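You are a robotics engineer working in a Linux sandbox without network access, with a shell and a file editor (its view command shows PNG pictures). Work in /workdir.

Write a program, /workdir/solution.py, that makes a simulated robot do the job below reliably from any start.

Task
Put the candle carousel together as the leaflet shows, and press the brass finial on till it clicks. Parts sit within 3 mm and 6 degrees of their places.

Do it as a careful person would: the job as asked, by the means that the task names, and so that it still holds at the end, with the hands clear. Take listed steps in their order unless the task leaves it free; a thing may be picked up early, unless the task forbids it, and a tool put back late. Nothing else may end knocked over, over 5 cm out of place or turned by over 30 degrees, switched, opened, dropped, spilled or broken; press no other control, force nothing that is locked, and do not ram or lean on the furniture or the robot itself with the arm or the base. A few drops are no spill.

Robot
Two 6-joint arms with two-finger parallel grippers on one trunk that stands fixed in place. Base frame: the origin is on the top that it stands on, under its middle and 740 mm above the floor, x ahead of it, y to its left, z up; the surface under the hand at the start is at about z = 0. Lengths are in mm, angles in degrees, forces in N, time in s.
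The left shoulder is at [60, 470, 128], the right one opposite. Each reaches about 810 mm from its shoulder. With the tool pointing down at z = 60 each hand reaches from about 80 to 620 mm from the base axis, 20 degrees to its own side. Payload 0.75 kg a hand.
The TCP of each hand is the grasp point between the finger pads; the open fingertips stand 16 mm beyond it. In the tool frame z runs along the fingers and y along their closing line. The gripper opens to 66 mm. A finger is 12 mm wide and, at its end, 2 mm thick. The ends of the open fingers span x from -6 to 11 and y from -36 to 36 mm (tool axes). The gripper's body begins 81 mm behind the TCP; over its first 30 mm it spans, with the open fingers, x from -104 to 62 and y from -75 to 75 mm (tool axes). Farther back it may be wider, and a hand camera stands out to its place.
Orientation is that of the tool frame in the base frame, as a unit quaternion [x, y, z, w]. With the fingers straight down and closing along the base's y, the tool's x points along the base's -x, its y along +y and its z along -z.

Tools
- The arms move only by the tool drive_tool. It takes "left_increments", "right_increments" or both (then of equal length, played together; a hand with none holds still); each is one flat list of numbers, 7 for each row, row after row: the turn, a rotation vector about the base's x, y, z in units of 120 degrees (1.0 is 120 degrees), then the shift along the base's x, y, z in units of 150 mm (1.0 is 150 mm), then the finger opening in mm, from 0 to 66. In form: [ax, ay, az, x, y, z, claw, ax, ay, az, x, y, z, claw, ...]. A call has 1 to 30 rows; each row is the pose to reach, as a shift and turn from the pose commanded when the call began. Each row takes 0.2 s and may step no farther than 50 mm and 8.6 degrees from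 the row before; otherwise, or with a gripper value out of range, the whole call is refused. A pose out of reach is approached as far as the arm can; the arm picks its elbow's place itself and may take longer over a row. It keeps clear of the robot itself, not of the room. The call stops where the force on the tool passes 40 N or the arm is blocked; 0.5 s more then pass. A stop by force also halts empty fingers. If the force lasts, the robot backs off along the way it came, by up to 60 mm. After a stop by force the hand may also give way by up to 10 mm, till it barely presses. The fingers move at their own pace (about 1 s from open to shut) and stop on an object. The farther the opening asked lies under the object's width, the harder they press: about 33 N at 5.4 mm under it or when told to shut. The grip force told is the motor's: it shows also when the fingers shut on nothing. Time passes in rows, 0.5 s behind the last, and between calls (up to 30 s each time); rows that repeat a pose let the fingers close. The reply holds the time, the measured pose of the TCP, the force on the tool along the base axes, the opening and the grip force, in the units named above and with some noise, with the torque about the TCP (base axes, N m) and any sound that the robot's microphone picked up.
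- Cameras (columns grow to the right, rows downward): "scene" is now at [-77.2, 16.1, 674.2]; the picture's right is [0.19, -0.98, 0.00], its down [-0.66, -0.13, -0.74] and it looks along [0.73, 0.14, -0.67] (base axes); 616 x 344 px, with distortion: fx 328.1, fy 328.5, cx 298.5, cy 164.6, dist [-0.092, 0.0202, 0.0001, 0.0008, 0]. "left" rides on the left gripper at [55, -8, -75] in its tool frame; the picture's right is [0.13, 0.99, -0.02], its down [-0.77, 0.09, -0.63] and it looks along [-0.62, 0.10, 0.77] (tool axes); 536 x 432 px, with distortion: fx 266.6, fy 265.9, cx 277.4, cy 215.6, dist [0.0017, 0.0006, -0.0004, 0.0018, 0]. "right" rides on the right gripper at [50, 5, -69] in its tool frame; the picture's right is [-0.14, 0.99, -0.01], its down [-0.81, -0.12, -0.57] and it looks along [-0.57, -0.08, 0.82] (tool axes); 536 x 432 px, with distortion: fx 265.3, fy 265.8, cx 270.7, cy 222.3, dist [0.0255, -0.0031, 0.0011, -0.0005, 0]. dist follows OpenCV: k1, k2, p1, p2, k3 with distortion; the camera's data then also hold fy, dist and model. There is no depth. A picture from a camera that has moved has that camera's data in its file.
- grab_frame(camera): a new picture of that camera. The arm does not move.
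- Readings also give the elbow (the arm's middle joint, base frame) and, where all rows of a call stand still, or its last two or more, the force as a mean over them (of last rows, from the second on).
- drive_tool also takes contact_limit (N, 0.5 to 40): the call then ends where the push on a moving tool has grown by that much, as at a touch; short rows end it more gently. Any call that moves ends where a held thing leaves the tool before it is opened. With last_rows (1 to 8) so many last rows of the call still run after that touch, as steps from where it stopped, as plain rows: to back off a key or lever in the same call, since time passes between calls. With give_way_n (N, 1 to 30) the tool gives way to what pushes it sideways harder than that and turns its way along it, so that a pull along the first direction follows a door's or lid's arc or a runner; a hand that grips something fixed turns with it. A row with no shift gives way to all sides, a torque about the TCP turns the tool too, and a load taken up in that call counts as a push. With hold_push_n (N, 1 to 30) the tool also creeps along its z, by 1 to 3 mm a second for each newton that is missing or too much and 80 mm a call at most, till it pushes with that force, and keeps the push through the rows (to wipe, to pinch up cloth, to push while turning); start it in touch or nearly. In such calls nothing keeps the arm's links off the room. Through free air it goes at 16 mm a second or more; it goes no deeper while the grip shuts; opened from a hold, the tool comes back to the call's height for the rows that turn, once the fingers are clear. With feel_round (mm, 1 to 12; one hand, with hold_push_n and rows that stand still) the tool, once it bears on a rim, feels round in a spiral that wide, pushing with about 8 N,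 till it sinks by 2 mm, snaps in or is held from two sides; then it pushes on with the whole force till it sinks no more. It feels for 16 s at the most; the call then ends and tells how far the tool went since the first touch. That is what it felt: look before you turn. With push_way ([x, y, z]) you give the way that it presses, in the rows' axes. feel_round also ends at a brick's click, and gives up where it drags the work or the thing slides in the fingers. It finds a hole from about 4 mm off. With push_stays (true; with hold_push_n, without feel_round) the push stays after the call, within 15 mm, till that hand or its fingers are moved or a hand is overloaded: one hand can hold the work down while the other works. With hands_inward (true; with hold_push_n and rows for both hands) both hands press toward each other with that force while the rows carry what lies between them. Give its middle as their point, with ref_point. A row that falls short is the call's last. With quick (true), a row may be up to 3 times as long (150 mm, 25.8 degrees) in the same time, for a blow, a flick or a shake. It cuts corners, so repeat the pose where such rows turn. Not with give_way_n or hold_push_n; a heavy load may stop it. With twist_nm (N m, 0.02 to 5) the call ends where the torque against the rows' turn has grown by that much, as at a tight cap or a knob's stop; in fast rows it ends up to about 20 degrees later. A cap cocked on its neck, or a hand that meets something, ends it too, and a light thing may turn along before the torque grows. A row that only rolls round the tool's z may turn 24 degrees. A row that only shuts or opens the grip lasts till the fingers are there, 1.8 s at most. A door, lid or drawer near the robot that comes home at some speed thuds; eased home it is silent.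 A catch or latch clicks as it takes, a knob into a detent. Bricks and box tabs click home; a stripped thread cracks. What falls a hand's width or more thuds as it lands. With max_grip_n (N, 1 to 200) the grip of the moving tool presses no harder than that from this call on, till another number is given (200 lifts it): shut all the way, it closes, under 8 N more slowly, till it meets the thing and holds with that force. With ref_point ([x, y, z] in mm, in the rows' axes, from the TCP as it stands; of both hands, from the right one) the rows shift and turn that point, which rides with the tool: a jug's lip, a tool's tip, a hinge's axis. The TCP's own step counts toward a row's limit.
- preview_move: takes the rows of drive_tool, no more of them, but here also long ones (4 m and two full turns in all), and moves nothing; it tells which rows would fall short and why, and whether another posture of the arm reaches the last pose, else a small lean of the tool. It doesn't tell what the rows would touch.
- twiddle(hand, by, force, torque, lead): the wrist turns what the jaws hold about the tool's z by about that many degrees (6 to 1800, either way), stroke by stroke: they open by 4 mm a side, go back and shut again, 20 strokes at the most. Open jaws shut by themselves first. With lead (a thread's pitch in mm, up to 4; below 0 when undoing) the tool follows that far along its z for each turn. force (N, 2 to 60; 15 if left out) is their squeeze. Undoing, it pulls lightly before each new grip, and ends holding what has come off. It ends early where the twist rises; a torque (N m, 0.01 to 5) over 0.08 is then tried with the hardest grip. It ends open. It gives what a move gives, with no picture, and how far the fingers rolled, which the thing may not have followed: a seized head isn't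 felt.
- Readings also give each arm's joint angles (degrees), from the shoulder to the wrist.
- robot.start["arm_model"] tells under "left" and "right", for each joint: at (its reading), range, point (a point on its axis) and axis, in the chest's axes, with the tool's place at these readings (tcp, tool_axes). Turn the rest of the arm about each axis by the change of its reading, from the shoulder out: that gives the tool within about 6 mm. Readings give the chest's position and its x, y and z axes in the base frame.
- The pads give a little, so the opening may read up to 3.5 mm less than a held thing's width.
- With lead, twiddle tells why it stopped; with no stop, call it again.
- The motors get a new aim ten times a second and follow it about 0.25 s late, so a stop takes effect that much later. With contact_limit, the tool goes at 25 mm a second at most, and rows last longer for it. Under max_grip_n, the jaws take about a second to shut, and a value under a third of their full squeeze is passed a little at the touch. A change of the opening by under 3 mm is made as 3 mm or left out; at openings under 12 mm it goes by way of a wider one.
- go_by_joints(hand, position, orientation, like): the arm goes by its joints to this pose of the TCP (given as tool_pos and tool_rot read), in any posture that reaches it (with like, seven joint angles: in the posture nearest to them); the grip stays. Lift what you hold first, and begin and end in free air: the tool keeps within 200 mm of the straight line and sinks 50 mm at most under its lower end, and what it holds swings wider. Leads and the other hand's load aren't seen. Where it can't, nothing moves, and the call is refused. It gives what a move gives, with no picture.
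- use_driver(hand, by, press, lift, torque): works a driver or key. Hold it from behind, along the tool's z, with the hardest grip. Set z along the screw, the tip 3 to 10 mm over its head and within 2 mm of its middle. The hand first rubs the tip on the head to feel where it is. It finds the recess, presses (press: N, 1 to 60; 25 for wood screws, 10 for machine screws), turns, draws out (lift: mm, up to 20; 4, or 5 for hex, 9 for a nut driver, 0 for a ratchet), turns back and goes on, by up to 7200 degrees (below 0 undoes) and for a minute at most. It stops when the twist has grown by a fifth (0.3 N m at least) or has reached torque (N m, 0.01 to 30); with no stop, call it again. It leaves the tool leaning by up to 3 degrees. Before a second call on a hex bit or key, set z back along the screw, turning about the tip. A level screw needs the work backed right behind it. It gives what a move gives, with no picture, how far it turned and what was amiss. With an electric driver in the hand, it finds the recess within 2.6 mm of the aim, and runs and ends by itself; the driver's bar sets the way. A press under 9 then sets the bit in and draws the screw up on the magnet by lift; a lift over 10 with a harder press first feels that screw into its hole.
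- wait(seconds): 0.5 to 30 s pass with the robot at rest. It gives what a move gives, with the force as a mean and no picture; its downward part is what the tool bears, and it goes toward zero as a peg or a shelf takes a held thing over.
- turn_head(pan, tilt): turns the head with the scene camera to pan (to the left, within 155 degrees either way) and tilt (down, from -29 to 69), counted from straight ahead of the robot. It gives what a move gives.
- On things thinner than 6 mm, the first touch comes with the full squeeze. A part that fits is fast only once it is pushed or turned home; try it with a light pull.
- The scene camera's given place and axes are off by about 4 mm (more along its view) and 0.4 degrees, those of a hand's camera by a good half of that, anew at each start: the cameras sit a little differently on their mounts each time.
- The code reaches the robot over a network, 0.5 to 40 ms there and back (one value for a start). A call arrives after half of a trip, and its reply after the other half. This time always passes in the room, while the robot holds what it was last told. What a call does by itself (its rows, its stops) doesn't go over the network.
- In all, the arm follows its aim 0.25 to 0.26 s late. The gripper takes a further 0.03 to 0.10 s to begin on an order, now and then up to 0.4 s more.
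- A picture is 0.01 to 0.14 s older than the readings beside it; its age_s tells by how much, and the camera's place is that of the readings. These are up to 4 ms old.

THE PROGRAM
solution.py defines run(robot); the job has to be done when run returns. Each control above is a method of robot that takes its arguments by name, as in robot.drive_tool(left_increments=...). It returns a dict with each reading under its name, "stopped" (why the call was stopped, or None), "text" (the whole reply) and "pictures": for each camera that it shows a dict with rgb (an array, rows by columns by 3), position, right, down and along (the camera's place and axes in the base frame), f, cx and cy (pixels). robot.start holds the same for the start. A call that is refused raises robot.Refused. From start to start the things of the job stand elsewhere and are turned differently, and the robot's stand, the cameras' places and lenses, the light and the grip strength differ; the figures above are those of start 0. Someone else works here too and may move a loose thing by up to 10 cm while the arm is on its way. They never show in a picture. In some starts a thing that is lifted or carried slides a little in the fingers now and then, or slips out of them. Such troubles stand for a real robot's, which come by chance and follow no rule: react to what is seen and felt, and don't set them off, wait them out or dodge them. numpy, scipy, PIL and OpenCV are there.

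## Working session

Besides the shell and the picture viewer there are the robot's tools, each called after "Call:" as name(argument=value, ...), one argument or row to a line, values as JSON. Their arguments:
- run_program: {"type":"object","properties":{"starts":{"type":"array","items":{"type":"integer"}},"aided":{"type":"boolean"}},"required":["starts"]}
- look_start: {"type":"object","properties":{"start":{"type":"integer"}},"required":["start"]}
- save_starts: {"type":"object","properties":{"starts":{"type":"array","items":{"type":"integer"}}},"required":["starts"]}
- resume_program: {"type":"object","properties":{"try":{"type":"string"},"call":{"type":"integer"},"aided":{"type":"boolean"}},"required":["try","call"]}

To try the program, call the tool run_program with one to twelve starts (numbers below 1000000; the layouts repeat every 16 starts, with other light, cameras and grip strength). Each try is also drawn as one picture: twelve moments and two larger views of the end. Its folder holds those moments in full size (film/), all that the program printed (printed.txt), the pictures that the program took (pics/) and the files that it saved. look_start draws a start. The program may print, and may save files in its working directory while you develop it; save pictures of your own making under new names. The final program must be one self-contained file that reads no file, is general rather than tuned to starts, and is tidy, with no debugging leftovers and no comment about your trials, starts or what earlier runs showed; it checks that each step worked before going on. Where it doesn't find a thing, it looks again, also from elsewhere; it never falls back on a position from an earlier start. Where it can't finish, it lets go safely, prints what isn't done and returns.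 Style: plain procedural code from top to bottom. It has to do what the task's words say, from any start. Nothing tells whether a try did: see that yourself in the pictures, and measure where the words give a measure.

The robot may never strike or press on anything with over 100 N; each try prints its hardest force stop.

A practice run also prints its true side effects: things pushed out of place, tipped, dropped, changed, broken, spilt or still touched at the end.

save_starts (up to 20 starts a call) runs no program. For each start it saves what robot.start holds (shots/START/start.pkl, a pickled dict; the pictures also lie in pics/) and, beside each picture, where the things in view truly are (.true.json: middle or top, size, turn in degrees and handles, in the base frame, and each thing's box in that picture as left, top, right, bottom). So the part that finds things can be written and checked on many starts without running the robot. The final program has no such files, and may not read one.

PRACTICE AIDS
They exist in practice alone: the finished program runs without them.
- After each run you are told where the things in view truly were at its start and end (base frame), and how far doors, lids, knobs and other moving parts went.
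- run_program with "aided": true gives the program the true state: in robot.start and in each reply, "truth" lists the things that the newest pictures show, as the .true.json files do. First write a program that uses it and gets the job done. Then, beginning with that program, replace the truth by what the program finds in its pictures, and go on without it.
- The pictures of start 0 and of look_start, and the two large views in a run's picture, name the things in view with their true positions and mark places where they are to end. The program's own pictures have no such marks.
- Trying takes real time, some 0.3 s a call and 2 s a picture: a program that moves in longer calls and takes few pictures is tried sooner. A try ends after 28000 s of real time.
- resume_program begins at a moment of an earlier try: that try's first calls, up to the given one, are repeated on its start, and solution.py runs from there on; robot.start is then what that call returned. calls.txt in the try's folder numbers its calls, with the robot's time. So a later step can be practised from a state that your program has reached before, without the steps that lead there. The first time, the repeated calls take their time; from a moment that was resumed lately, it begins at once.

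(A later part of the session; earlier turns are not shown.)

```bash
cd /workdir && cat dev/src/60_*.py dev/src/70_*.py dev/src/75_*.py
```

```text
# ---------------------------------------------------------------- searching pictures for things

# For each colour: log(red / green), log(green / blue) and log(brightness), then how far each of them varies.
PALETTE = np.array([(-0.5, 0.29, 4.7, 0.22, 0.2, 0.5), (0.65, 0.6, 5.3, 0.2, 0.28, 0.4), (0.95, 0.13, 4.95, 0.35, 0.25, 0.5),
                    (0.27, 0.18, 4.45, 0.15, 0.16, 0.4), (0.04, 0.1, 5.45, 0.1, 0.12, 0.45),
                    (0.3, 0.8, 4.7, 0.16, 0.27, 0.6), (0.24, 0.4, 5.15, 0.13, 0.17, 0.5), (0, 0, 5, 0.2, 0.2, 0.6)],
                   np.float32)
CLARITY = {"pillar": 0.52, "tree": 0.54, "finial": 0.57, "candle": 0.66, **dict.fromkeys(FURNITURE, 0.45)}  # else 0.72
BENCH = np.array([[150, -640], [820, 640]])
ASPECTS = unit([d for d in product(range(-2, 3), repeat=3) if max(map(abs, d)) == 2] + np.array([0.03, 0.02, 0.01]))


def likeness(view, colour):
    """How well each pixel matches a colour."""
    if colour not in view.colours:
        red, green, blue = np.log(blur(np.asarray(view.picture["rgb"], np.float32), 1) + 8).transpose(2, 0, 1)
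        tint = np.dstack([red - green, green - blue, np.maximum(red, green)])
        view.colours[colour] = np.exp(-0.5 * (((tint - PALETTE[colour, :3]) / PALETTE[colour, 3:]) ** 2).sum(2))
    return view.colours[colour]


def aspects(form):
    """For each side from which a shape may be seen: some edge samples and some points of its surface."""
    if form.aspects is None:
        edges, spots, skin = [], [], some(np.arange(len(form.skin)), 150)
        for eye in form.middle + ASPECTS * (250 + 2 * form.radius):
            picks, rim = outline(form, eye)
            weight = np.cumsum(norm(form.along[picks], axis=1) * (1 + rim[picks]))
            picks = picks[np.searchsorted(weight, np.linspace(0, weight[-1], 100, endpoint=False))]
            lifted = form.point[picks] + 0.15 * (form.first[picks] + form.second[picks])
            edges.append(some(picks[~hidden(form, eye, lifted)], 40))
            spots.append(some(skin[~hidden(form, eye, form.skin[skin], -0.3)], 16))
        form.aspects = np.array(edges), np.array(spots)
    return form.aspects


def find_table_edges(world, view):
    """The table's far edge and its two ends, as frames whose x axis points off the table."""
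    M, middle = inverse(place_of(view)) @ place_of(world.table), middle_of(named(world, "base")[0]) * [1, 1, 0]
    for side, span in ((0, (-520, 520)), (90, (-150, 300)), (-90, (-300, 150))):
        lines = (shift(middle) @ turn(Z, side + np.arange(-8, 8, 0.4))[:, None]
                 @ shift(np.outer(np.arange(*((380, 800) if side else (150, 450)), 3), X))).reshape(-1, 4, 4)
        score = 0
        for x in (-8, 8):
            pixels = project(view, apply(M @ lines, X * x + np.outer(np.linspace(*span, 50), Y)))
            score += (read_at(grain(view, 1.5), pixels) * doubled(np.gradient(pixels, axis=1))).sum((1, 2))
        world.table_edges.append(lines[score.argmax()])


def room_on_table(world, points):
    """How far points are from the table's edges."""
    return np.min([points[..., 0] - BENCH[0, 0]] + [-apply(inverse(edge), points)[..., 0] for edge in world.table_edges], 0)


def clear_of(view, bulk):
    """A mask of the pixels that the balls leave uncovered."""
    mask, bulk = np.ones(view.picture["rgb"].shape[:2], np.float32), bulk[bulk[:, 2] > bulk[:, 3] + 8]
    for pixel, radius in zip(project(view, bulk[:, :3]).round(), view.picture["f"] * bulk[:, 3] / bulk[:, 2]):
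        cv2.circle(mask, (int(pixel[0]), int(pixel[1])), int(radius + 0.7), 0, -1)
    return mask


def unexplained(world, view):
    """What is left of a view without the robot, the known parts and the known edges."""
    back = inverse(place_of(view))
    free = clear_of(view, np.vstack([view.robot] + [carried(back @ place_of(part), np.insert(part.shape.skin, 3, 1.7, 1))
                                                    for part in world.parts if part.known]))
    novel = cv2.erode(free, np.ones((3, 3)))
    for body in world.bodies:
        if body.known and body.name in FURNITURE:
            pixels, tangents, _ = imaged(view, body.shape, back @ place_of(body), showing(world, view, body, 2000))
            ends = (pixels[:, None] + unit(tangents)[:, None] * [[-2], [2]]) * 16
            cv2.polylines(novel, list(ends.round().astype(np.int32)), False, 0.2, 3, cv2.LINE_8, 4)
    for edge in world.table_edges:
        band = apply(back @ place_of(world.table) @ edge @ shift(np.outer(range(-700, 700, 50), Y)),
                     np.array([(-14, 0, 0), (14, 0, 0), (14, 50, 0), (-14, 50, 0)]))
        for piece in band[band[..., 2].min(1) > 40]:
            cv2.fillConvexPoly(novel, project(view, piece).round().astype(np.int32), 0)
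    return Record(view=view, back=back, open=clear_of(view, view.robot), free=free, grain={0: grain(view, 0) * novel[..., None]})


def resemblance(form, poses, leftovers, sigma):
    """How much the views look as if the shape stood at each of the poses."""
    edges, spots = aspects(form)
    total, weights = np.zeros(len(poses)), np.zeros(len(poses))
    for left in leftovers:
        M = left.back @ poses
        middles = apply(M, form.middle)
        seen = np.nonzero(in_picture(left.view, project(left.view, middles)))[0]
        if len(seen):
            M, middles = M[seen], middles[seen]
            side = (np.einsum("ni,nij->nj", middles, M[:, :3, :3]) @ ASPECTS.T).argmin(1)
            pixels, onward, inside = (project(left.view, apply(M, points).astype(np.float32)) for points in (
                form.point[edges][side], (form.point + form.along)[edges][side], form.skin[spots][side]))
            edged = (read_at(grain(left, sigma), pixels) * doubled(onward - pixels)).sum(2)
            edged = np.tanh(2 * edged).reshape(len(seen), 8, -1).mean(2)
            painted = sum(read_at(likeness(left.view, colour), inside) * (form.paint[spots][side] == colour)
                          for colour in set(form.paint))
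            painted = (painted * read_at(left.free, inside)).mean(1)
            weight = np.minimum(1, form.radius * 12 / norm(middles, axis=1))
            total[seen] += weight * (edged.mean(1) - 0.3 * edged.std(1) + 0.1) * (painted + 0.05)
            weights[seen] += weight * read_at(left.open, inside).mean(1) ** 2
    return total / (weights + 0.5)


def hollowness(form, poses, leftovers):
    """How much darker the views are inside the shape's upper holes than round them, for each of the poses."""
    rims, total = (form.kind == HOLE) & (form.first[:, 2] > 0), 0
    for left in leftovers:
        inner, outer = (project(left.view, apply(left.back @ poses, form.point[rims] + form.outward[rims] * mm)) for mm in (-2, 2))
        inside, around = (read_at(left.view.light, pixels)[..., 0] + 0.004 for pixels in (inner, outer))
        total += (np.tanh(3 * (around - inside) / (around + inside)) * read_at(left.open, inner)).mean(1)
    return total / len(leftovers)


def relief(world):
    """The height of the trays and the base over the table, on a 4 mm grid."""
    heights = np.zeros(np.ptp(BENCH, axis=0)[::-1] // 4 + 1, np.float32)
    for body in world.bodies:
        if body.known and body.name in ("base", "pillar tray", "vane tray"):
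            points = apply(inverse(place_of(world.table)) @ place_of(body), body.shape.skin)
            cells = (np.clip(points[:, :2], *BENCH) - BENCH[0]) // 4
            np.maximum.at(heights, tuple(cells.T[::-1].astype(int)), points[:, 2])
    return heights


def guesses(world, name, leftovers):
    """Poses worth a closer look: in the part's seats, and at rest wherever there is something of its colour."""
    form, random, table = world.shapes[name], world.random, place_of(world.table)
    turns = RESTS[name] @ shift(-form.skin[form.paint == form.paint.min()].mean(0))
    lying = random.integers(len(turns), size=(300, 300))
    spots, heights = random.uniform(*BENCH, (300, 300, 2)), relief(world) * (name not in FURNITURE)
    levels = read_at(heights, (spots - BENCH[0]) / 4) - apply(turns, form.corners)[..., 2].min(1)[lying]
    total, weights = 0, 0.5
    for left in leftovers:
        pixels = project(left.view, apply(left.back @ table, np.dstack([spots, levels])).astype(np.float32))
        busy = 0.05 + blur(norm(left.grain[0], axis=2), 4) if name not in FURNITURE else 1
        total += read_at(blur(likeness(left.view, form.paint.min()) * left.free, 2) * busy, pixels)
        weights += read_at(left.free, pixels)
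    odds = (total / weights).astype(float).ravel() ** 3 + 1e-12
    odds *= spots[..., 1].ravel() * {"vane tray": 1, "pillar tray": -1}.get(name, 0) >= 0
    odds *= room_on_table(world, np.dstack([spots, levels])).ravel() > 0
    picks = random.choice(len(odds), 8000, p=odds / odds.sum())
    yaws = random.uniform(-1, 1, len(picks)) * (45 if name in FURNITURE else 180)
    leans = random.normal(size=(len(picks), 6)) * errors(0, 30) * random.random((len(picks), 1)) ** 2
    poses = (shift(np.insert(spots.reshape(-1, 2)[picks], 2, 0, 1)) @ turn(Z, yaws)
             @ twist(leans * (name not in FURNITURE)) @ turns[lying.ravel()[picks]])
    points = apply(poses, np.vstack([some(form.corners, 60), some(form.skin, 20)]))
    poses[:, 2, 3] += (read_at(heights, (points[..., :2] - BENCH[0]) / 4 - 0.5) - points[..., 2]).max(1)
    seated = [place_of(seat.carrier) @ seat.pose @ turn(Z, range(0, 360, 6))
              for seat in seats(world, name, RACKS) + seats(world, name, HOMES)]
    return np.vstack([table @ poses, *seated])


def best_guesses(world, name, views, count):
    """The most promising poses for a kind of thing, each improved by trial and error, the best first."""
    form = world.shapes[name]
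    leftovers = [unexplained(world, view) for view in views]
    poses = guesses(world, name, leftovers)
    scores, middles, kept = resemblance(form, poses, leftovers, 3), apply(poses, form.middle), []
    for _ in range(count):
        kept.append(scores.argmax())
        scores[norm(middles - middles[kept[-1]], axis=1) < form.radius / 2] *= 0.85
        scores[kept[-1]] = -1
    poses = poses[kept] @ shift(form.middle)
    free = np.array([2, 2, 0, 0, 0, 0.7] if name in FURNITURE else [0.8, 0.8, 0.4, 1.2, 1.2, 1.5])
    for sigma, step in ((3, 12), (3, 8), (3, 6), (3, 4), (1.5, 4), (1.5, 2), (1.5, 2), (1.5, 1), (0, 1), (0, 0.5)):
        moves = world.random.normal(size=(30, count, 6)) * free * errors(step, step) * np.linspace(0, 1.3, 30)[:, None, None]
        tries = shift(poses[:, :3, 3]) @ twist(moves) @ shift(-poses[:, :3, 3]) @ poses
        scores = resemblance(form, tries.reshape(-1, 4, 4) @ shift(-form.middle), leftovers, sigma).reshape(30, count)
        poses, scores = tries[scores.argmax(0), np.arange(count)], scores.max(0)
    order = np.argsort(-scores)
    return poses[order] @ shift(-form.middle), scores[order]


def overlaps(world, thing):
    """Whether a part would sit inside something else."""
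    points = apply(place_of(thing), some(thing.shape.skin, 60))
    depths = [outside(other.shape, apply(inverse(place_of(other)), points)) + (3 if other.name in FURNITURE else -3)
              for other in world.bodies if other.known and other is not thing
              and norm(middle_of(other) - middle_of(thing)) < other.shape.radius + thing.shape.radius]
    return thing.name not in FURNITURE and any(np.mean(depth < 0) > 0.25 for depth in depths)


def best_views(world, thing, views):
    return sorted(views, key=lambda view: -len(showing(world, view, thing)))[:4]


def try_at(world, thing, pose, views):
    """Fits a thing of unknown place near a pose, in the views that show most of it."""
    put(world, thing, world.table, inverse(place_of(world.table)) @ pose)
    loosen(world, thing, *(((12, 12, 0), (0, 0, 2)) if thing.name in FURNITURE else (3, 6)))
    if overlaps(world, thing):
        return Record(quality=0.0, count=0)
    return fit(world, thing, best_views(world, thing, views))


def turned_over(form):
    """Most parts look much the same this way up."""
    return shift(Z * 2 * form.middle[2]) @ turn(X, 180)


def find(world, name, views, least):
    """Searches the views for the things of that name whose places aren't known; they must fit to that share of what is usual."""
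    missing = [body for body in named(world, name) if not body.known]
    if missing:
        poses, scores = best_guesses(world, name, views, 16 + 3 * len(missing))
        poses, scores = (rows[scores > max(0.11, scores[0] / 2)] for rows in (poses, scores))
        doubtful = (poses[:, 2, 2] < 0.7) | (name == "vane")
        poses, scores = np.vstack([poses, poses[doubtful] @ turned_over(missing[0].shape)]), np.r_[scores, scores[doubtful]]
        fits = [try_at(world, missing[0], pose, views) for pose in poses]
        merits = [f.quality * f.count / (f.count + 10) / CLARITY.get(name, 0.72) for f in fits] + np.minimum(scores, 0.3) / 2 - 0.1
        for i in np.argsort(-merits - 0.04 * poses[:, 2, 2]):
            if missing and merits[i] > least:
                match = try_at(world, missing[0], poses[i], views)
                if match.quality > 0.9 * fits[i].quality:
                    note("find", name, middle_of(missing[0]).round(), scores[i], match.quality, match.count, merits[i])  # DEV
                    adopt(world, match)
                    if not overlaps(world, missing[0]):
                        missing.pop(0).known = True
    return not missing


# ---------------------------------------------------------------- keeping clear of things

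ROOMY = 32  # the clearance that quick moves need
FIST = np.array([(0, 0, -20, 45), (0, 35, -85, 45), (0, -35, -85, 45), (-65, 0, -120, 50), (0, 0, -160, 45)])


class Trouble(Exception):
    """A step did not go as planned."""


def partner(world, arm):
    return world.arms[arm is world.arms[0]]


def thinned(points, pitch):
    return points[np.unique((points / pitch).round() @ [1, 1e3, 1e6], return_index=True)[1]]


def part_balls(part):
    return np.insert(thinned(part.shape.skin, 10), 3, 1, 1)


def bulk_of(arm, hand=hand_balls):
    """The hand and what it holds, as balls in the tool's frame."""
    return np.vstack([hand(arm.gap)] + ([carried(arm.load.pose, part_balls(arm.load))] if arm.load else []))


def surroundings(world, but=(), floor=0):
    """The things that stand about; unknown ones may reach up to the floor. Postures of the other arm go into room.company."""
    skipped = [*but, *(arm.load for arm in world.arms)]
    points = np.vstack([-1000 * Z] + [apply(place_of(body), body.shape.skin) for body in world.bodies
                                      if body.known and body not in skipped])
    fine, coarse = (cKDTree(cloud, 48, balanced_tree=False) for cloud in (points, thinned(points, 7)))
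    return Record(world=world, fine=fine, coarse=coarse, floor=floor, company=[])


def gaps(room, bulk, enough):
    """How far each ball is from the table and the things on it."""
    radii = bulk[..., 3]
    distances = bulk[..., 2] - place_of(room.world.table)[2, 3] - room.floor * (bulk[..., 0] > 220)
    for small, large, tree in ((0, 6, room.fine), (6, 14, room.coarse), (14, 50, room.coarse)):
        group = (radii > small) & (radii <= large)
        distances[group] = np.minimum(distances[group], tree.query(bulk[group][:, :3], distance_upper_bound=large + enough)[0])
    return np.minimum(distances - radii, enough)


def clearance(room, arm, joints, bulk):
    """How far an arm is from everything, up to ROOMY, for any number of postures."""
    result, valid = np.full(joints.shape[:-1], -99.0), np.isfinite(joints).all(-1)
    result[valid] = gaps(room, arm_balls(arm, joints[valid], bulk), ROOMY).min(-1)
    ours = arm_balls(arm, joints[valid], FIST)[:, :, None]
    for other in room.company:
        theirs = arm_balls(partner(room.world, arm), other, FIST)
        apart = norm(ours[..., :3] - theirs[:, :3], axis=-1) - ours[..., 3] - theirs[:, 3]
        result[valid] = np.minimum(result[valid], apart.min((1, 2)) - 15)
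    return result


def bend_of(joints):
    return 1 if joints[4] > 0 else -1


def way_out(room, arm, joints, bulk):
    """The best straight way from a posture into the open: where it ends, and its tightest spot."""
    tool, lengths = tool_at(arm, joints), np.arange(7, 170, 7)
    back, home = -tool[:3, 2], unit((SHOULDERS[arm.name] - tool[:3, 3]) * [1, 1, 0])
    ways = unit([Z, Z + back, back, back * [1, 1, 0.3], 2 * Z + home, Z + home])
    paths = joints_for(arm, shift(ways[:, None] * lengths[:, None]) @ tool, bend_of(joints))
    smooth = abs(np.diff(paths, axis=1, prepend=np.broadcast_to(joints, (len(ways), 1, 6)))).max(2) < 15
    paths[~(smooth & (leeway(paths) > min(0, leeway(joints) - 1)))] = np.nan
    free = clearance(room, arm, paths, bulk)
    tightest = np.minimum.accumulate(free, axis=1)
    merits = 25 * np.tanh(tightest / 6) + np.minimum(tightest, 14) + 0.6 * free - 0.03 * lengths
    best = np.unravel_index(merits.argmax(), merits.shape)
    return Record(joints=paths[best], tightest=tightest[best], free=free[best])


def route(room, arm, start, goal, bulk):
    """Postures to pass on the way from one posture to another, with the arm raised as far as needed."""
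    def tightest(a, b):
        return clearance(room, arm, np.linspace(a, b, int(abs(b - a) @ [0.5, 0.5, 0.4, 0.15, 0.2, 0.1]) + 2), bulk).min()

    wanted = min(tightest(start, start), tightest(goal, goal)) - 3
    best, stops = tightest(start, goal), [goal]
    for height in np.linspace(8, 60, 90):
        if best >= wanted:
            break
        shares = np.sort(np.clip(room.world.random.uniform(-0.5, 1.5, (room.world.random.integers(1, 3), 6)), 0, 1), 0)
        raised = start + (goal - start) * shares
        raised[:, 1:3] -= room.world.random.uniform((0.2, -0.7), (1, 0.7), (len(raised), 2)) * height
        tried = [*np.clip(raised, LOWEST + 3, HIGHEST - 3), goal]
        free = min(tightest(a, b) for a, b in zip([start] + tried, tried))
        if free > best and leeway(np.array(tried[:-1])).min() > -6:
            best, stops = free, tried
    if best < min(12, wanted):
        raise Trouble(f"the {arm.name} arm has no free way")
    return stops


# ---------------------------------------------------------------- moving the arms
# Friction gives each joint some play: it follows its aim only once that leads by enough. Both the middle and the
# width of the play grow with the weight that the joint bears. Figures are in degrees and N m, one for each joint.

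WEIGHTS = ((1, (20, 0, 200), 7.8), (2, (0, 0, 150), 7.4), (5, (-9, 0, -111), 8.3))  # link, where on it, N
SAG = np.array([0, 0.147, 0.11, 0.7, 0.2, 0])
PLAY, PLAY_BY_WEIGHT = np.array([0.15, 0.3, 0.5, 0.25, 0.25, 0.22]), np.array([0, 0.1, 0, 0, 0, 0])
DROOP = np.array([0, 0.32, 0, 0, 0, 0])
SCATTER = np.array([0.07, 0.11, 0.15, 0.15, 0.16, 0.14])
STIFFNESS = np.array([2.5, 6, 6.5, 1.2, 3.7, 0.2])


def lag(arm, joints, sides):
    """How far the joints stand from their aims after moving up (side 1) or down (-1), or in the middle of their play (0)."""
    chain = frames(arm, joints)
    torques = sum(-weight / 1000 * levers(arm, joints, apply(chain[..., j, :, :], np.array(at)))[..., 2, :] * (np.arange(6) <= j)
                  for j, at, weight in WEIGHTS)
    learnt = arm.lags[0] * (1 - sides) / 2 + arm.lags[1] * (1 + sides) / 2
    return DROOP + SAG * torques - sides * (PLAY + PLAY_BY_WEIGHT * abs(torques)) + learnt


def aim_for(arm, joints, sides):
    return joints - arm.offsets - lag(arm, joints, sides)


def command(world, control, aims, **arguments):
    """Calls the robot, and keeps track of the arms' aims and of their loads."""
    reply = control(**arguments)
    take_readings(world, reply)
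    halted = (reply["stopped"] or "commanded pose is now" in reply["text"]
              or any(abs(arm.reading - aim).max() > 25 for arm, aim in aims))
    for arm, aim in aims:
        arm.aim = arm.reading if halted else aim
    for arm in world.arms:
        if arm.load and arm.gap < arm.held_gap / 3:
            lost, arm.load = arm.load, None
            forget(world, lost)
            raise Trouble(f"the {lost.name} slipped out of the fingers")
    if halted:
        raise Trouble(f"a move stopped short: {reply['stopped']}")


def swing(world, arm, joints):
    """A quick move through open space, with all joints turning evenly; in rows where the robot's own way is refused."""
    aim = aim_for(arm, joints, np.sign(joints - posture(arm)))
    tool = frames(arm, aim)[-1]
    try:
        command(world, world.robot.go_by_joints, [(arm, aim)], hand=arm.name, position=tool[:3, 3].tolist(),
                orientation=Rotation.from_matrix(tool[:3, :3]).as_quat().tolist(), like=np.insert(aim * arm.signs, 2, 0).tolist())
    except world.robot.Refused:
        note("REFUSED swing", posture(arm).round(), joints.round())  # DEV
        drive(world, arm, np.linspace(arm.aim, aim, int(abs(aim - arm.aim).max() / 3) + 2)[1:])
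    note("swing", arm.name, joints.round(), "err", posture(arm) - joints)  # DEV


def play(world, tracks):
    """One call with a row for each aim, for one arm or for both."""
    options = {}
    for arm, aims in tracks:
        start, tools = frames(arm, arm.aim)[-1], frames(arm, aims)[:, -1]
        turns = Rotation.from_matrix(tools[:, :3, :3] @ start[:3, :3].T).as_rotvec(degrees=True)
        rows = np.c_[turns / 120, (tools[:, :3, 3] - start[:3, 3]) / 150, np.full(len(aims), arm.claw)]
        options[arm.name + "_increments"] = rows.round(7).ravel().tolist()
    command(world, world.robot.drive_tool, [(arm, aims[-1]) for arm, aims in tracks], **options)


def drive(world, arm, aims):
    """Plays any number of aims; long steps are cut up."""
    tools = frames(arm, [arm.aim, *aims])[:, -1]
    strides = [max(norm(d[:3]) / 45, norm(d[3:]) / DEG / 8) for d in map(untwist, inverse(tools[:-1]) @ tools[1:])]
    aims = np.vstack([np.linspace(a, b, int(stride) + 2)[1:] for a, b, stride in zip([arm.aim, *aims], aims, strides)])
    for batch in np.array_split(aims, (len(aims) + 29) // 30):
        play(world, [(arm, batch)])


def set_claw(world, arm, opening):
    arm.claw = float(min(opening, 66))
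    drive(world, arm, [arm.aim] * 2)


def follow(world, arm, path, freely=True):
    """Leads the joints along postures; those that are to stay rest in the middle of their play. Free moves teach the lags."""
    start = posture(arm)
    path = np.vstack([start, path])
    sides = np.sign(np.diff(path, axis=0)) * (np.ptp(path, axis=0) > 0.02)
    aims = aim_for(arm, path[1:], sides)
    drive(world, arm, [aim_for(arm, start, 0.7 * sides[0]), *aims, aims[-1]])
    note("motion", arm.name, start, path[-1], posture(arm), sides[-1], arm.reading - arm.aim, len(path), freely)  # DEV
    if freely:
        stuck = (posture(arm) - start) * sides[-1] < 0.03
        surprise = np.clip(posture(arm) - path[-1] - 0.1 * stuck * sides[-1], -0.5, 0.5)
        arm.lags = np.clip(arm.lags + 0.25 * surprise * (sides[-1] == [[-1], [1]]), -0.8, 0.8)


def glide(world, arm, goal, pace=8, freely=True):
    """Moves the tool straight to a pose, by so many millimetres a row."""
    tool = place_of(arm.hand)
    way = untwist(inverse(tool) @ goal)
    rows = int(max(norm(way[:3]), norm(way[3:]) * 150) / pace) + 1
    path = joints_for(arm, tool @ twist(np.linspace(0 * way, way, rows + 1)[1:]), bend_of(posture(arm)))
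    if leeway(path).min() < -5 or abs(np.diff([posture(arm), *path], axis=0)).max() > 30:
        raise Trouble(f"a pose is out of the {arm.name} arm's reach")
    follow(world, arm, path, freely)
    note("glide", arm.name, (goal[:3, 3] - tool[:3, 3]).round(), "err", place_of(arm.hand)[:3, 3] - goal[:3, 3], "F", world.reply[arm.name + "_contact_force"])  # DEV


def line_up(world, arm, goal, tip, within):
    """Brings a point that rides with the tool closely to its place, each time with the few joints that serve best."""
    weights = 1 / errors((within, within, 1.5), 1.0)
    for count in range(14):
        tool = place_of(arm.hand)
        miss = np.r_[apply(goal, tip) - apply(tool, tip), untwist(goal @ inverse(tool))[3:]] * weights
        if max(norm(miss[:2]), abs(miss[2]), norm(miss[3:])) < 1:
            break
        J = weights[:, None] * levers(arm, posture(arm), apply(tool, tip)) * DEG
        choices = np.array(list(product((0, 1), repeat=6))[1:])
        steps = np.linalg.pinv(J * choices[:, None]) @ miss
        costs = ((steps @ J.T - miss) ** 2).sum(1) + 0.3 * choices @ ((J * SCATTER) ** 2).sum(0)
        follow(world, arm, posture(arm) + steps[costs.argmin()])
    note("line_up", count, miss[:3] / weights[:3])  # DEV


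def press(world, arm, point, force):
    """Leans on what is under the point with about that force, by giving each joint its share of it."""
    torques = force @ levers(arm, posture(arm), point)[:3] / 1000
    follow(world, arm, posture(arm) + np.outer((0.5, 1), torques / STIFFNESS), freely=False)


def back_out(world, arm):
    """Leaves a tight spot on a straight way."""
    room = surroundings(world)
    if clearance(room, arm, posture(arm)[None], bulk_of(arm))[0] < ROOMY - 8:
        room.company = [posture(partner(world, arm))]
        way = way_out(room, arm, posture(arm), bulk_of(arm))
        if np.isfinite(way.joints).all():
            glide(world, arm, tool_at(arm, way.joints))


def travel(world, arm, joints, floor=0):
    """Goes to a posture in the open, round whatever is in the way."""
    if abs(joints - posture(arm)).max() > 0.5:
        back_out(world, arm)
        room = surroundings(world, floor=floor)
        room.company = [posture(partner(world, arm))]
        for stop in route(room, arm, posture(arm), joints, bulk_of(arm)):
            swing(world, arm, stop)


def open_hand(world, arm, opening=66):
    """Sets the fingers of an empty hand, where they have room for it."""
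    if not arm.load and arm.claw != opening:
        back_out(world, arm)
        set_claw(world, arm, opening)


def park(world, arm):
    travel(world, arm, solve(arm, shift(SHOULDERS[arm.name] + [270, 0, 160]) @ pointing(0, 20)))
    open_hand(world, arm)
```

```bash
cd /workdir && cat dev/src/80_*.py
```

```text
# ---------------------------------------------------------------- looking

def take_view(world, arm):
    """A new picture from a hand's camera, or from the head's if no arm is given."""
    camera = arm.name if arm else "scene"
    view = new_view(world, world.robot.grab_frame(camera=camera)["pictures"][camera], arm)
    if arm and arm.gap > 65 and not arm.fingers.known:
        arm.fingers.known = track(world, arm.fingers, [view], 0.5)
    return view


def track(world, thing, views, least=0.33):
    """Refines a thing's pose from the views, if it shows in them about where it is thought to be."""
    match = fit(world, thing, views)
    found = match.quality * match.count / (match.count + 8) > least
    before = place_of(thing)  # DEV
    if found:
        adopt(world, match)
    note("track", thing.name, found, match.quality, match.count, untwist(inverse(before) @ place_of(thing)) / errors(1, 1))  # DEV
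    return found


def viewpoint(world, room, arm, points, wants, distance, liking, screen=None):
    """The posture from which an arm's camera sees most of what is wanted, and how well it sees each point.

    liking rates places for the camera; the screen is more balls that will be in the way."""
    random, count = world.random, 5000
    targets = points[random.choice(len(points), count, p=wants / wants.sum())]
    tools = pointing(heading(targets - SHOULDERS[arm.name]) + random.uniform(-70, 70, count),
                     random.uniform(-10, 75, count), random.normal(0, 60, count))
    sights = unit(random.uniform((-0.4, -0.4, 1), (0.4, 0.3, 1), (count, 3))) * random.uniform(1, 1.6, (count, 1)) * distance
    tools[:, :3, 3] = targets - (tools @ arm.camera.pose @ shift(sights))[:, :3, 3]
    joints = joints_for(arm, tools, 1)
    joints = np.vstack([posture(arm), joints[(leeway(joints) > 6) & (tools[:, 2, 3] > room.floor + ROOMY + 10)]])
    cameras = tool_at(arm, joints) @ arm.camera.pose
    local = apply(inverse(cameras), points)
    pixels = project(arm.lens, local)
    seen = read_at(clear_of(arm.lens, carried(inverse(arm.camera.pose), bulk_of(arm, visible_hand))), pixels)
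    seen *= in_picture(arm.lens, pixels) * np.minimum(1, distance / norm(local, axis=2)) ** 3
    likes = liking(cameras[:, :3, 3]) * (1 - abs(joints - joints[0]).max(1) / 900) * np.where(np.arange(len(joints)), 1, 1.15)
    batches = np.array_split(np.argsort(-likes * (seen @ wants)), len(joints) // 200 + 1)
    best = Record(merit=0)
    for i in islice((i for batch in batches for i in batch[clearance(room, arm, joints[batch], bulk_of(arm)) >= ROOMY - 1]), 40):
        eye = cameras[i, :3, 3]
        if likes[i] * seen[i] @ wants > best.merit:
            seen[i] *= ~behind_things(world, eye, points + 3 * unit(eye - points), [a.load for a in world.arms])
            if screen is not None:
                seen[i] *= ~behind_balls(screen - [*eye, 0], points - eye)
            best = max(best, Record(merit=likes[i] * seen[i] @ wants, joints=joints[i], seen=seen[i]), key=lambda view: view.merit)
    return best


def look_over(world, spots, wants, count):
    """Pictures from the head and from so many places of the hands, which show the spots as much as each is wanted."""
    for arm in world.arms:
        park(world, arm)
    views, eyes = [take_view(world, None)], [0 * Z]
    floor = max([0] + [part.shape.corners[:, 2].max() for part in world.parts if not part.known])

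    def liking(places):
        return np.tanh(norm(places[:, None] - eyes, axis=2).min(1) / 110) * np.exp(-((places[:, 2] - 250) / 150) ** 2)

    for _ in range(count):
        room, options = surroundings(world, floor=floor), []
        for arm in world.arms:
            room.company = [posture(partner(world, arm))]
            options.append(viewpoint(world, room, arm, spots, wants, 280, liking))
        best = int(options[1].merit > options[0].merit)
        if options[best].merit > 0:
            travel(world, world.arms[best], options[best].joints, floor)
            views.append(take_view(world, world.arms[best]))
            eyes.append(place_of(views[-1])[:3, 3])
            wants = wants * (1 - 0.75 * options[best].seen)
            for body in world.bodies[:3]:
                if body.known:
                    track(world, body, views[-1:], 0.38)
    return views


def calibrate(world):
    """Finds the furniture from the head, then learns each arm's errors from how its camera sees the base."""
    base = world.bodies[0]
    for arm in world.arms:
        park(world, arm)
    take_readings(world, world.robot.turn_head(pan=world.random.uniform(-3, 3), tilt=50))
    scene = take_view(world, None)
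    if not all([find(world, name, [scene], 0.6) for name in ("base", "leaflet")]):
        raise Trouble("the base or the leaflet was not found")
    find_table_edges(world, scene)
    for arm in world.arms:
        rim, eyes = apply(place_of(base), spokes(24) * 100 + Z * 30), [0 * Z]
        for _ in range(3):
            view = viewpoint(world, surroundings(world, floor=180), arm, rim, np.ones(len(rim)), 270, lambda places: np.tanh(
                norm(places[:, None] - eyes, axis=2).min(1) / 120))
            if not view.merit:
                raise Trouble("the base is out of sight")
            travel(world, arm, view.joints, 180)
            if not track(world, base, [take_view(world, arm)], 0.42):
                raise Trouble("the base is not where it was seen")
            eyes.append(place_of(arm.camera)[:3, 3])
        park(world, arm)
    if not track(world, base, [take_view(world, None)], 0.33):
        raise Trouble("the base has moved")


def still_there(world, body, views):
    """False only if the views show the thing's place well, and not the thing."""
    match = fit(world, body, best_views(world, body, views))
    note("still", body.name, match.quality, match.count)  # DEV
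    if match.quality > 0.33:
        adopt(world, match)
    return match.count < 60 or match.quality > (0.36 if body.name == "base" else 0.16 if body.seat else 0.27)


def find_base_again(world, views):
    """The base has been moved, with all that is on it."""
    base, riders = world.bodies[0], fitted(world)
    before = base.pose
    for body in (base, *riders):
        body.known = False
    found = find(world, "base", views, 0.8)
    quarters = round(heading((inverse(base.pose) @ before)[:3, 0]) / 90)
    put(world, base, world.table, base.pose @ turn(Z, 90 * quarters) if found else before, (3, 3, 0), (0, 0, 2))
    for body in (base, *riders):
        body.known = True
    if not (found and track(world, base, best_views(world, base, views))):
        raise Trouble("the base was not found")


def skew_in(seat, part):
    """How far a part is turned from the nearest way in which it fits its seat."""
    return wrap(heading((inverse(seat_pose(seat)) @ place_of(part))[:3, 0]), {"vane": 360, "cross": 90}.get(part.name, 1e-6))


def height_over(seat, part):
    return (inverse(seat_pose(seat)) @ place_of(part))[2, 3]


def centre_in(world, seat, part, height=0.0, doubt=0.3):
    """Takes a part to be on its seat's axis, but for the play that it has there; a vane hangs in its play."""
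    yaw = heading((inverse(seat_pose(seat)) @ place_of(part))[:3, 0]) - skew_in(seat, part)
    lean = 2 if part.name in ("hub", "vane") else 1
    put(world, part, seat.carrier, seat.pose @ shift(Z * height) @ turn(Z, yaw) @ turn(Y, 3 * (part.name == "vane")),
        (0.3, 0.3, doubt), (lean, lean, 3))


def settle(world, part, views):
    """Counts a part as fitted if it is all the way down in one of its seats; the finial must have clicked."""
    for seat in free_seats(world, part.name, HOMES):
        off = inverse(seat_pose(seat)) @ place_of(part)
        if norm(off[:3, 3]) < 15: note("settle", part.name, off[:3, 3], angle(off[:3, 2], Z), skew_in(seat, part))  # DEV
        if ((seat.carrier.name == "base" or seat.carrier.seat) and norm(off[:3, 3]) < 6
                and angle(off[:3, 2], Z) < 9 and abs(skew_in(seat, part)) < 14):
            centre_in(world, seat, part, off[2, 3], 2)
            track(world, part, views, 0.25)
            note("settled", height_over(seat, part))  # DEV
            if height_over(seat, part) < 1.8 and (part.name != "finial" or world.clicked):
                part.seat = seat


def examine(world, part, views):
    """Finds which way round a loose part is, and whether it is in its place after all."""
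    if part.name == "hub":
        find_face(world, part, views)
    if part.name in ("spindle", "hub"):
        find_spin(world, part, views)
    settle(world, part, views)


def likely_places(world):
    """Where missing parts were last seen, or else the free seats in their racks."""
    missing = [part for part in world.parts if not part.known]
    return ([middle_of(part) * [1, 1, 0] for part in missing if part.setbacks]
            + [seat_pose(seat)[:3, 3] for part in missing if not part.setbacks for seat in free_seats(world, part.name, RACKS)])


def survey(world, count, hints=()):
    """Looks the table over, above all round the hints; checks what is known, and searches for the rest."""
    spots = np.array(list(product(range(250, 800, 35), range(-600, 601, 35), [20.0])))
    spots = spots[room_on_table(world, spots) > 0]
    wants = np.where(spots[:, 0] > 330, 1, 0.3) + sum(8 * np.exp(-(norm(spots - hint, axis=1) / 130) ** 2) for hint in hints)
    tops = [middle_of(part) + Z * (np.ptp(part.shape.corners[:, 2]) / 2 + 3) for part in fitted(world)]
    unsettle(world)
    views = look_over(world, np.vstack([spots, *tops]), np.r_[wants, [15] * len(tops)], count)
    dump(world, "survey", views)  # DEV
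    if not still_there(world, world.bodies[0], views):
        find_base_again(world, views)
    track_rotors(world, views, 180)
    for body in world.bodies[1:]:
        if body.known and body.name != "leaflet" and body.parent.name != "hand" and not still_there(world, body, views):
            forget(world, body)
    for name in ("pillar tray", "vane tray"):
        find(world, name, views, 0.6)
    for least in (0.9, 0.85, 0.8):
        for name in ("spindle", "cross", "hub", "toadstool", "tree", "candle", "pillar", "vane", "finial"):
            find(world, name, views, least)
            for part in loose(world, name):
                examine(world, part, best_views(world, part, views))
    snapshot(world, "survey", views)  # DEV


def unsettle(world):
    """Allows that the base has been pushed a little, and that the parts on it have moved within their play."""
    loosen(world, world.bodies[0], (1.5, 1.5, 0), (0, 0, 1))
    for part in fitted(world):
        centre_in(world, part.seat, part)


def find_face(world, hub, views):
    """Only the holes for the vanes tell the loose hub's top from its bottom."""
    def contrast(pose):
        T = place_of(hub.parent) @ pose
        facing = [unexplained(world, view) for view in views if angle(place_of(view)[:3, 3] - T[:3, 3], T[:3, 2]) < 70]
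        return np.ptp(hollowness(hub.shape, T @ turn(Z, range(0, 60, 3)), facing)) if facing else 0.15

    note("face", hub.pose[2, 2], contrast(hub.pose), contrast(hub.pose @ turned_over(hub.shape)))  # DEV
    put(world, hub, hub.parent, max(hub.pose, hub.pose @ turned_over(hub.shape), key=contrast), 1, 2)


def find_spin(world, rotor, views, most=180):
    """Turns the base, the spindle or the hub to where the views show its holes and the parts that stand in them."""
    parts, spins = fitted(world), wrap(np.arange(0, 2 * most, 2), 2 * most)
    riders = [part for part in parts if part.parent is rotor and part.seat.pose[:2, 3].any()]
    for part in parts:
        part.known = False
    leftovers = [unexplained(world, view) for view in views]
    for part in parts:
        part.known = True
    poses = place_of(rotor) @ turn(Z, spins)
    scores = sum((resemblance(part.shape, poses @ part.pose, leftovers, 3) for part in riders),
                 0.4 * np.maximum(0, hollowness(rotor.shape, poses, leftovers)) - abs(spins) / 1e4)
    note("spin", rotor.name, spins[scores.argmax()], scores.max(), scores[0])  # DEV
    if scores.max() > 1.3 * scores[0] + 0.05 + 0.01 * len(riders):
        rotor.pose = rotor.pose @ turn(Z, spins[scores.argmax()])
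        loosen(world, rotor, 0.3, (0, 0, 3))
        track(world, rotor, views)


def track_rotors(world, views, most):
    """Follows turns of up to so many degrees of the base, and of the spindle and the hub with what rides on them."""
    find_spin(world, world.bodies[0], best_views(world, world.bodies[0], views), most)
    for rotor in fitted(world, "spindle", "hub"):
        track(world, rotor, best_views(world, rotor, views))
        find_spin(world, rotor, best_views(world, rotor, views), most)
        for part in fitted(world, "vane") if rotor.name == "hub" else fitted(world, "toadstool", "tree"):
            track(world, part, best_views(world, part, views))


def track_carousel(world, views):
    """Finds the base and what turns on it anew, after they may have been touched."""
    unsettle(world)
    if not still_there(world, world.bodies[0], views):
        raise Trouble("the base is not where it was")
    track_rotors(world, views, 30)


def track_load(world, arm, views):
    """Finds how the held part lies in the fingers; it may have slid, come square to the pads, or swung about them."""
    part, held = arm.load, arm.load.pose
    sides = held[:3, FLAT_SIDES[part.name]].T if part.name in FLAT_SIDES else [unit(Y - held[:3, 2] * held[1, 2])]
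    squarings = [unit(np.cross(side, Y) * side[1]) * np.arccos(min(1, abs(side[1]))) for side in sides if abs(side[1]) > 0.4]

    def quality(trial):
        squaring, swing, mm = trial
        put(world, part, arm.hand, shift(PAD) @ turn(Y, swing) @ twist([0, 0, 0, *squaring]) @ shift(-PAD) @ held)
        loosen(world, part, mm, 2 * mm, apply(place_of(arm.hand), PAD))
        match = fit(world, part, views)
        return match.quality * match.count / (match.count + 8) - 0.01 * mm - abs(swing) / 1000

    trials = [(squaring * share, 0, mm) for squaring in squarings or [0 * Z]
              for share in np.linspace(0, 1, int(norm(squaring) / DEG / 8) + 1) for mm in (1.5, 5)]
    best = max(trials, key=quality)
    if quality(best) < 0.45:
        quality(max([best, *product(squarings, range(-90, 91, 12), [5])], key=quality))
    if track(world, part, views, 0.36):
        return True
    put(world, part, arm.hand, held, 2, 4)
    return False


def watch(world, arm, postures, points, distance):
    """Brings the other hand's camera to where it sees the points from the side, clear of the arm's postures."""
    open_hand(world, partner(world, arm))
    room, tool = surroundings(world), tool_at(arm, postures[-1])
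    room.company = [posture(arm), *postures]
    middle = points.mean(0)
    own = unit(middle - apply(tool, arm.camera.pose[:3, 3]))

    def liking(places):
        sights = unit(middle - places)
        return (0.2 + norm(np.cross(sights, own), axis=1)) * np.exp(-((sights[:, 2] + 0.55) / 0.6) ** 2)

    view = viewpoint(world, room, partner(world, arm), points, np.ones(len(points)), distance, liking, carried(tool, visible_hand(arm.gap)))
    if not view.merit:
        raise Trouble("the other hand finds no place to watch from")
    travel(world, partner(world, arm), view.joints)
```

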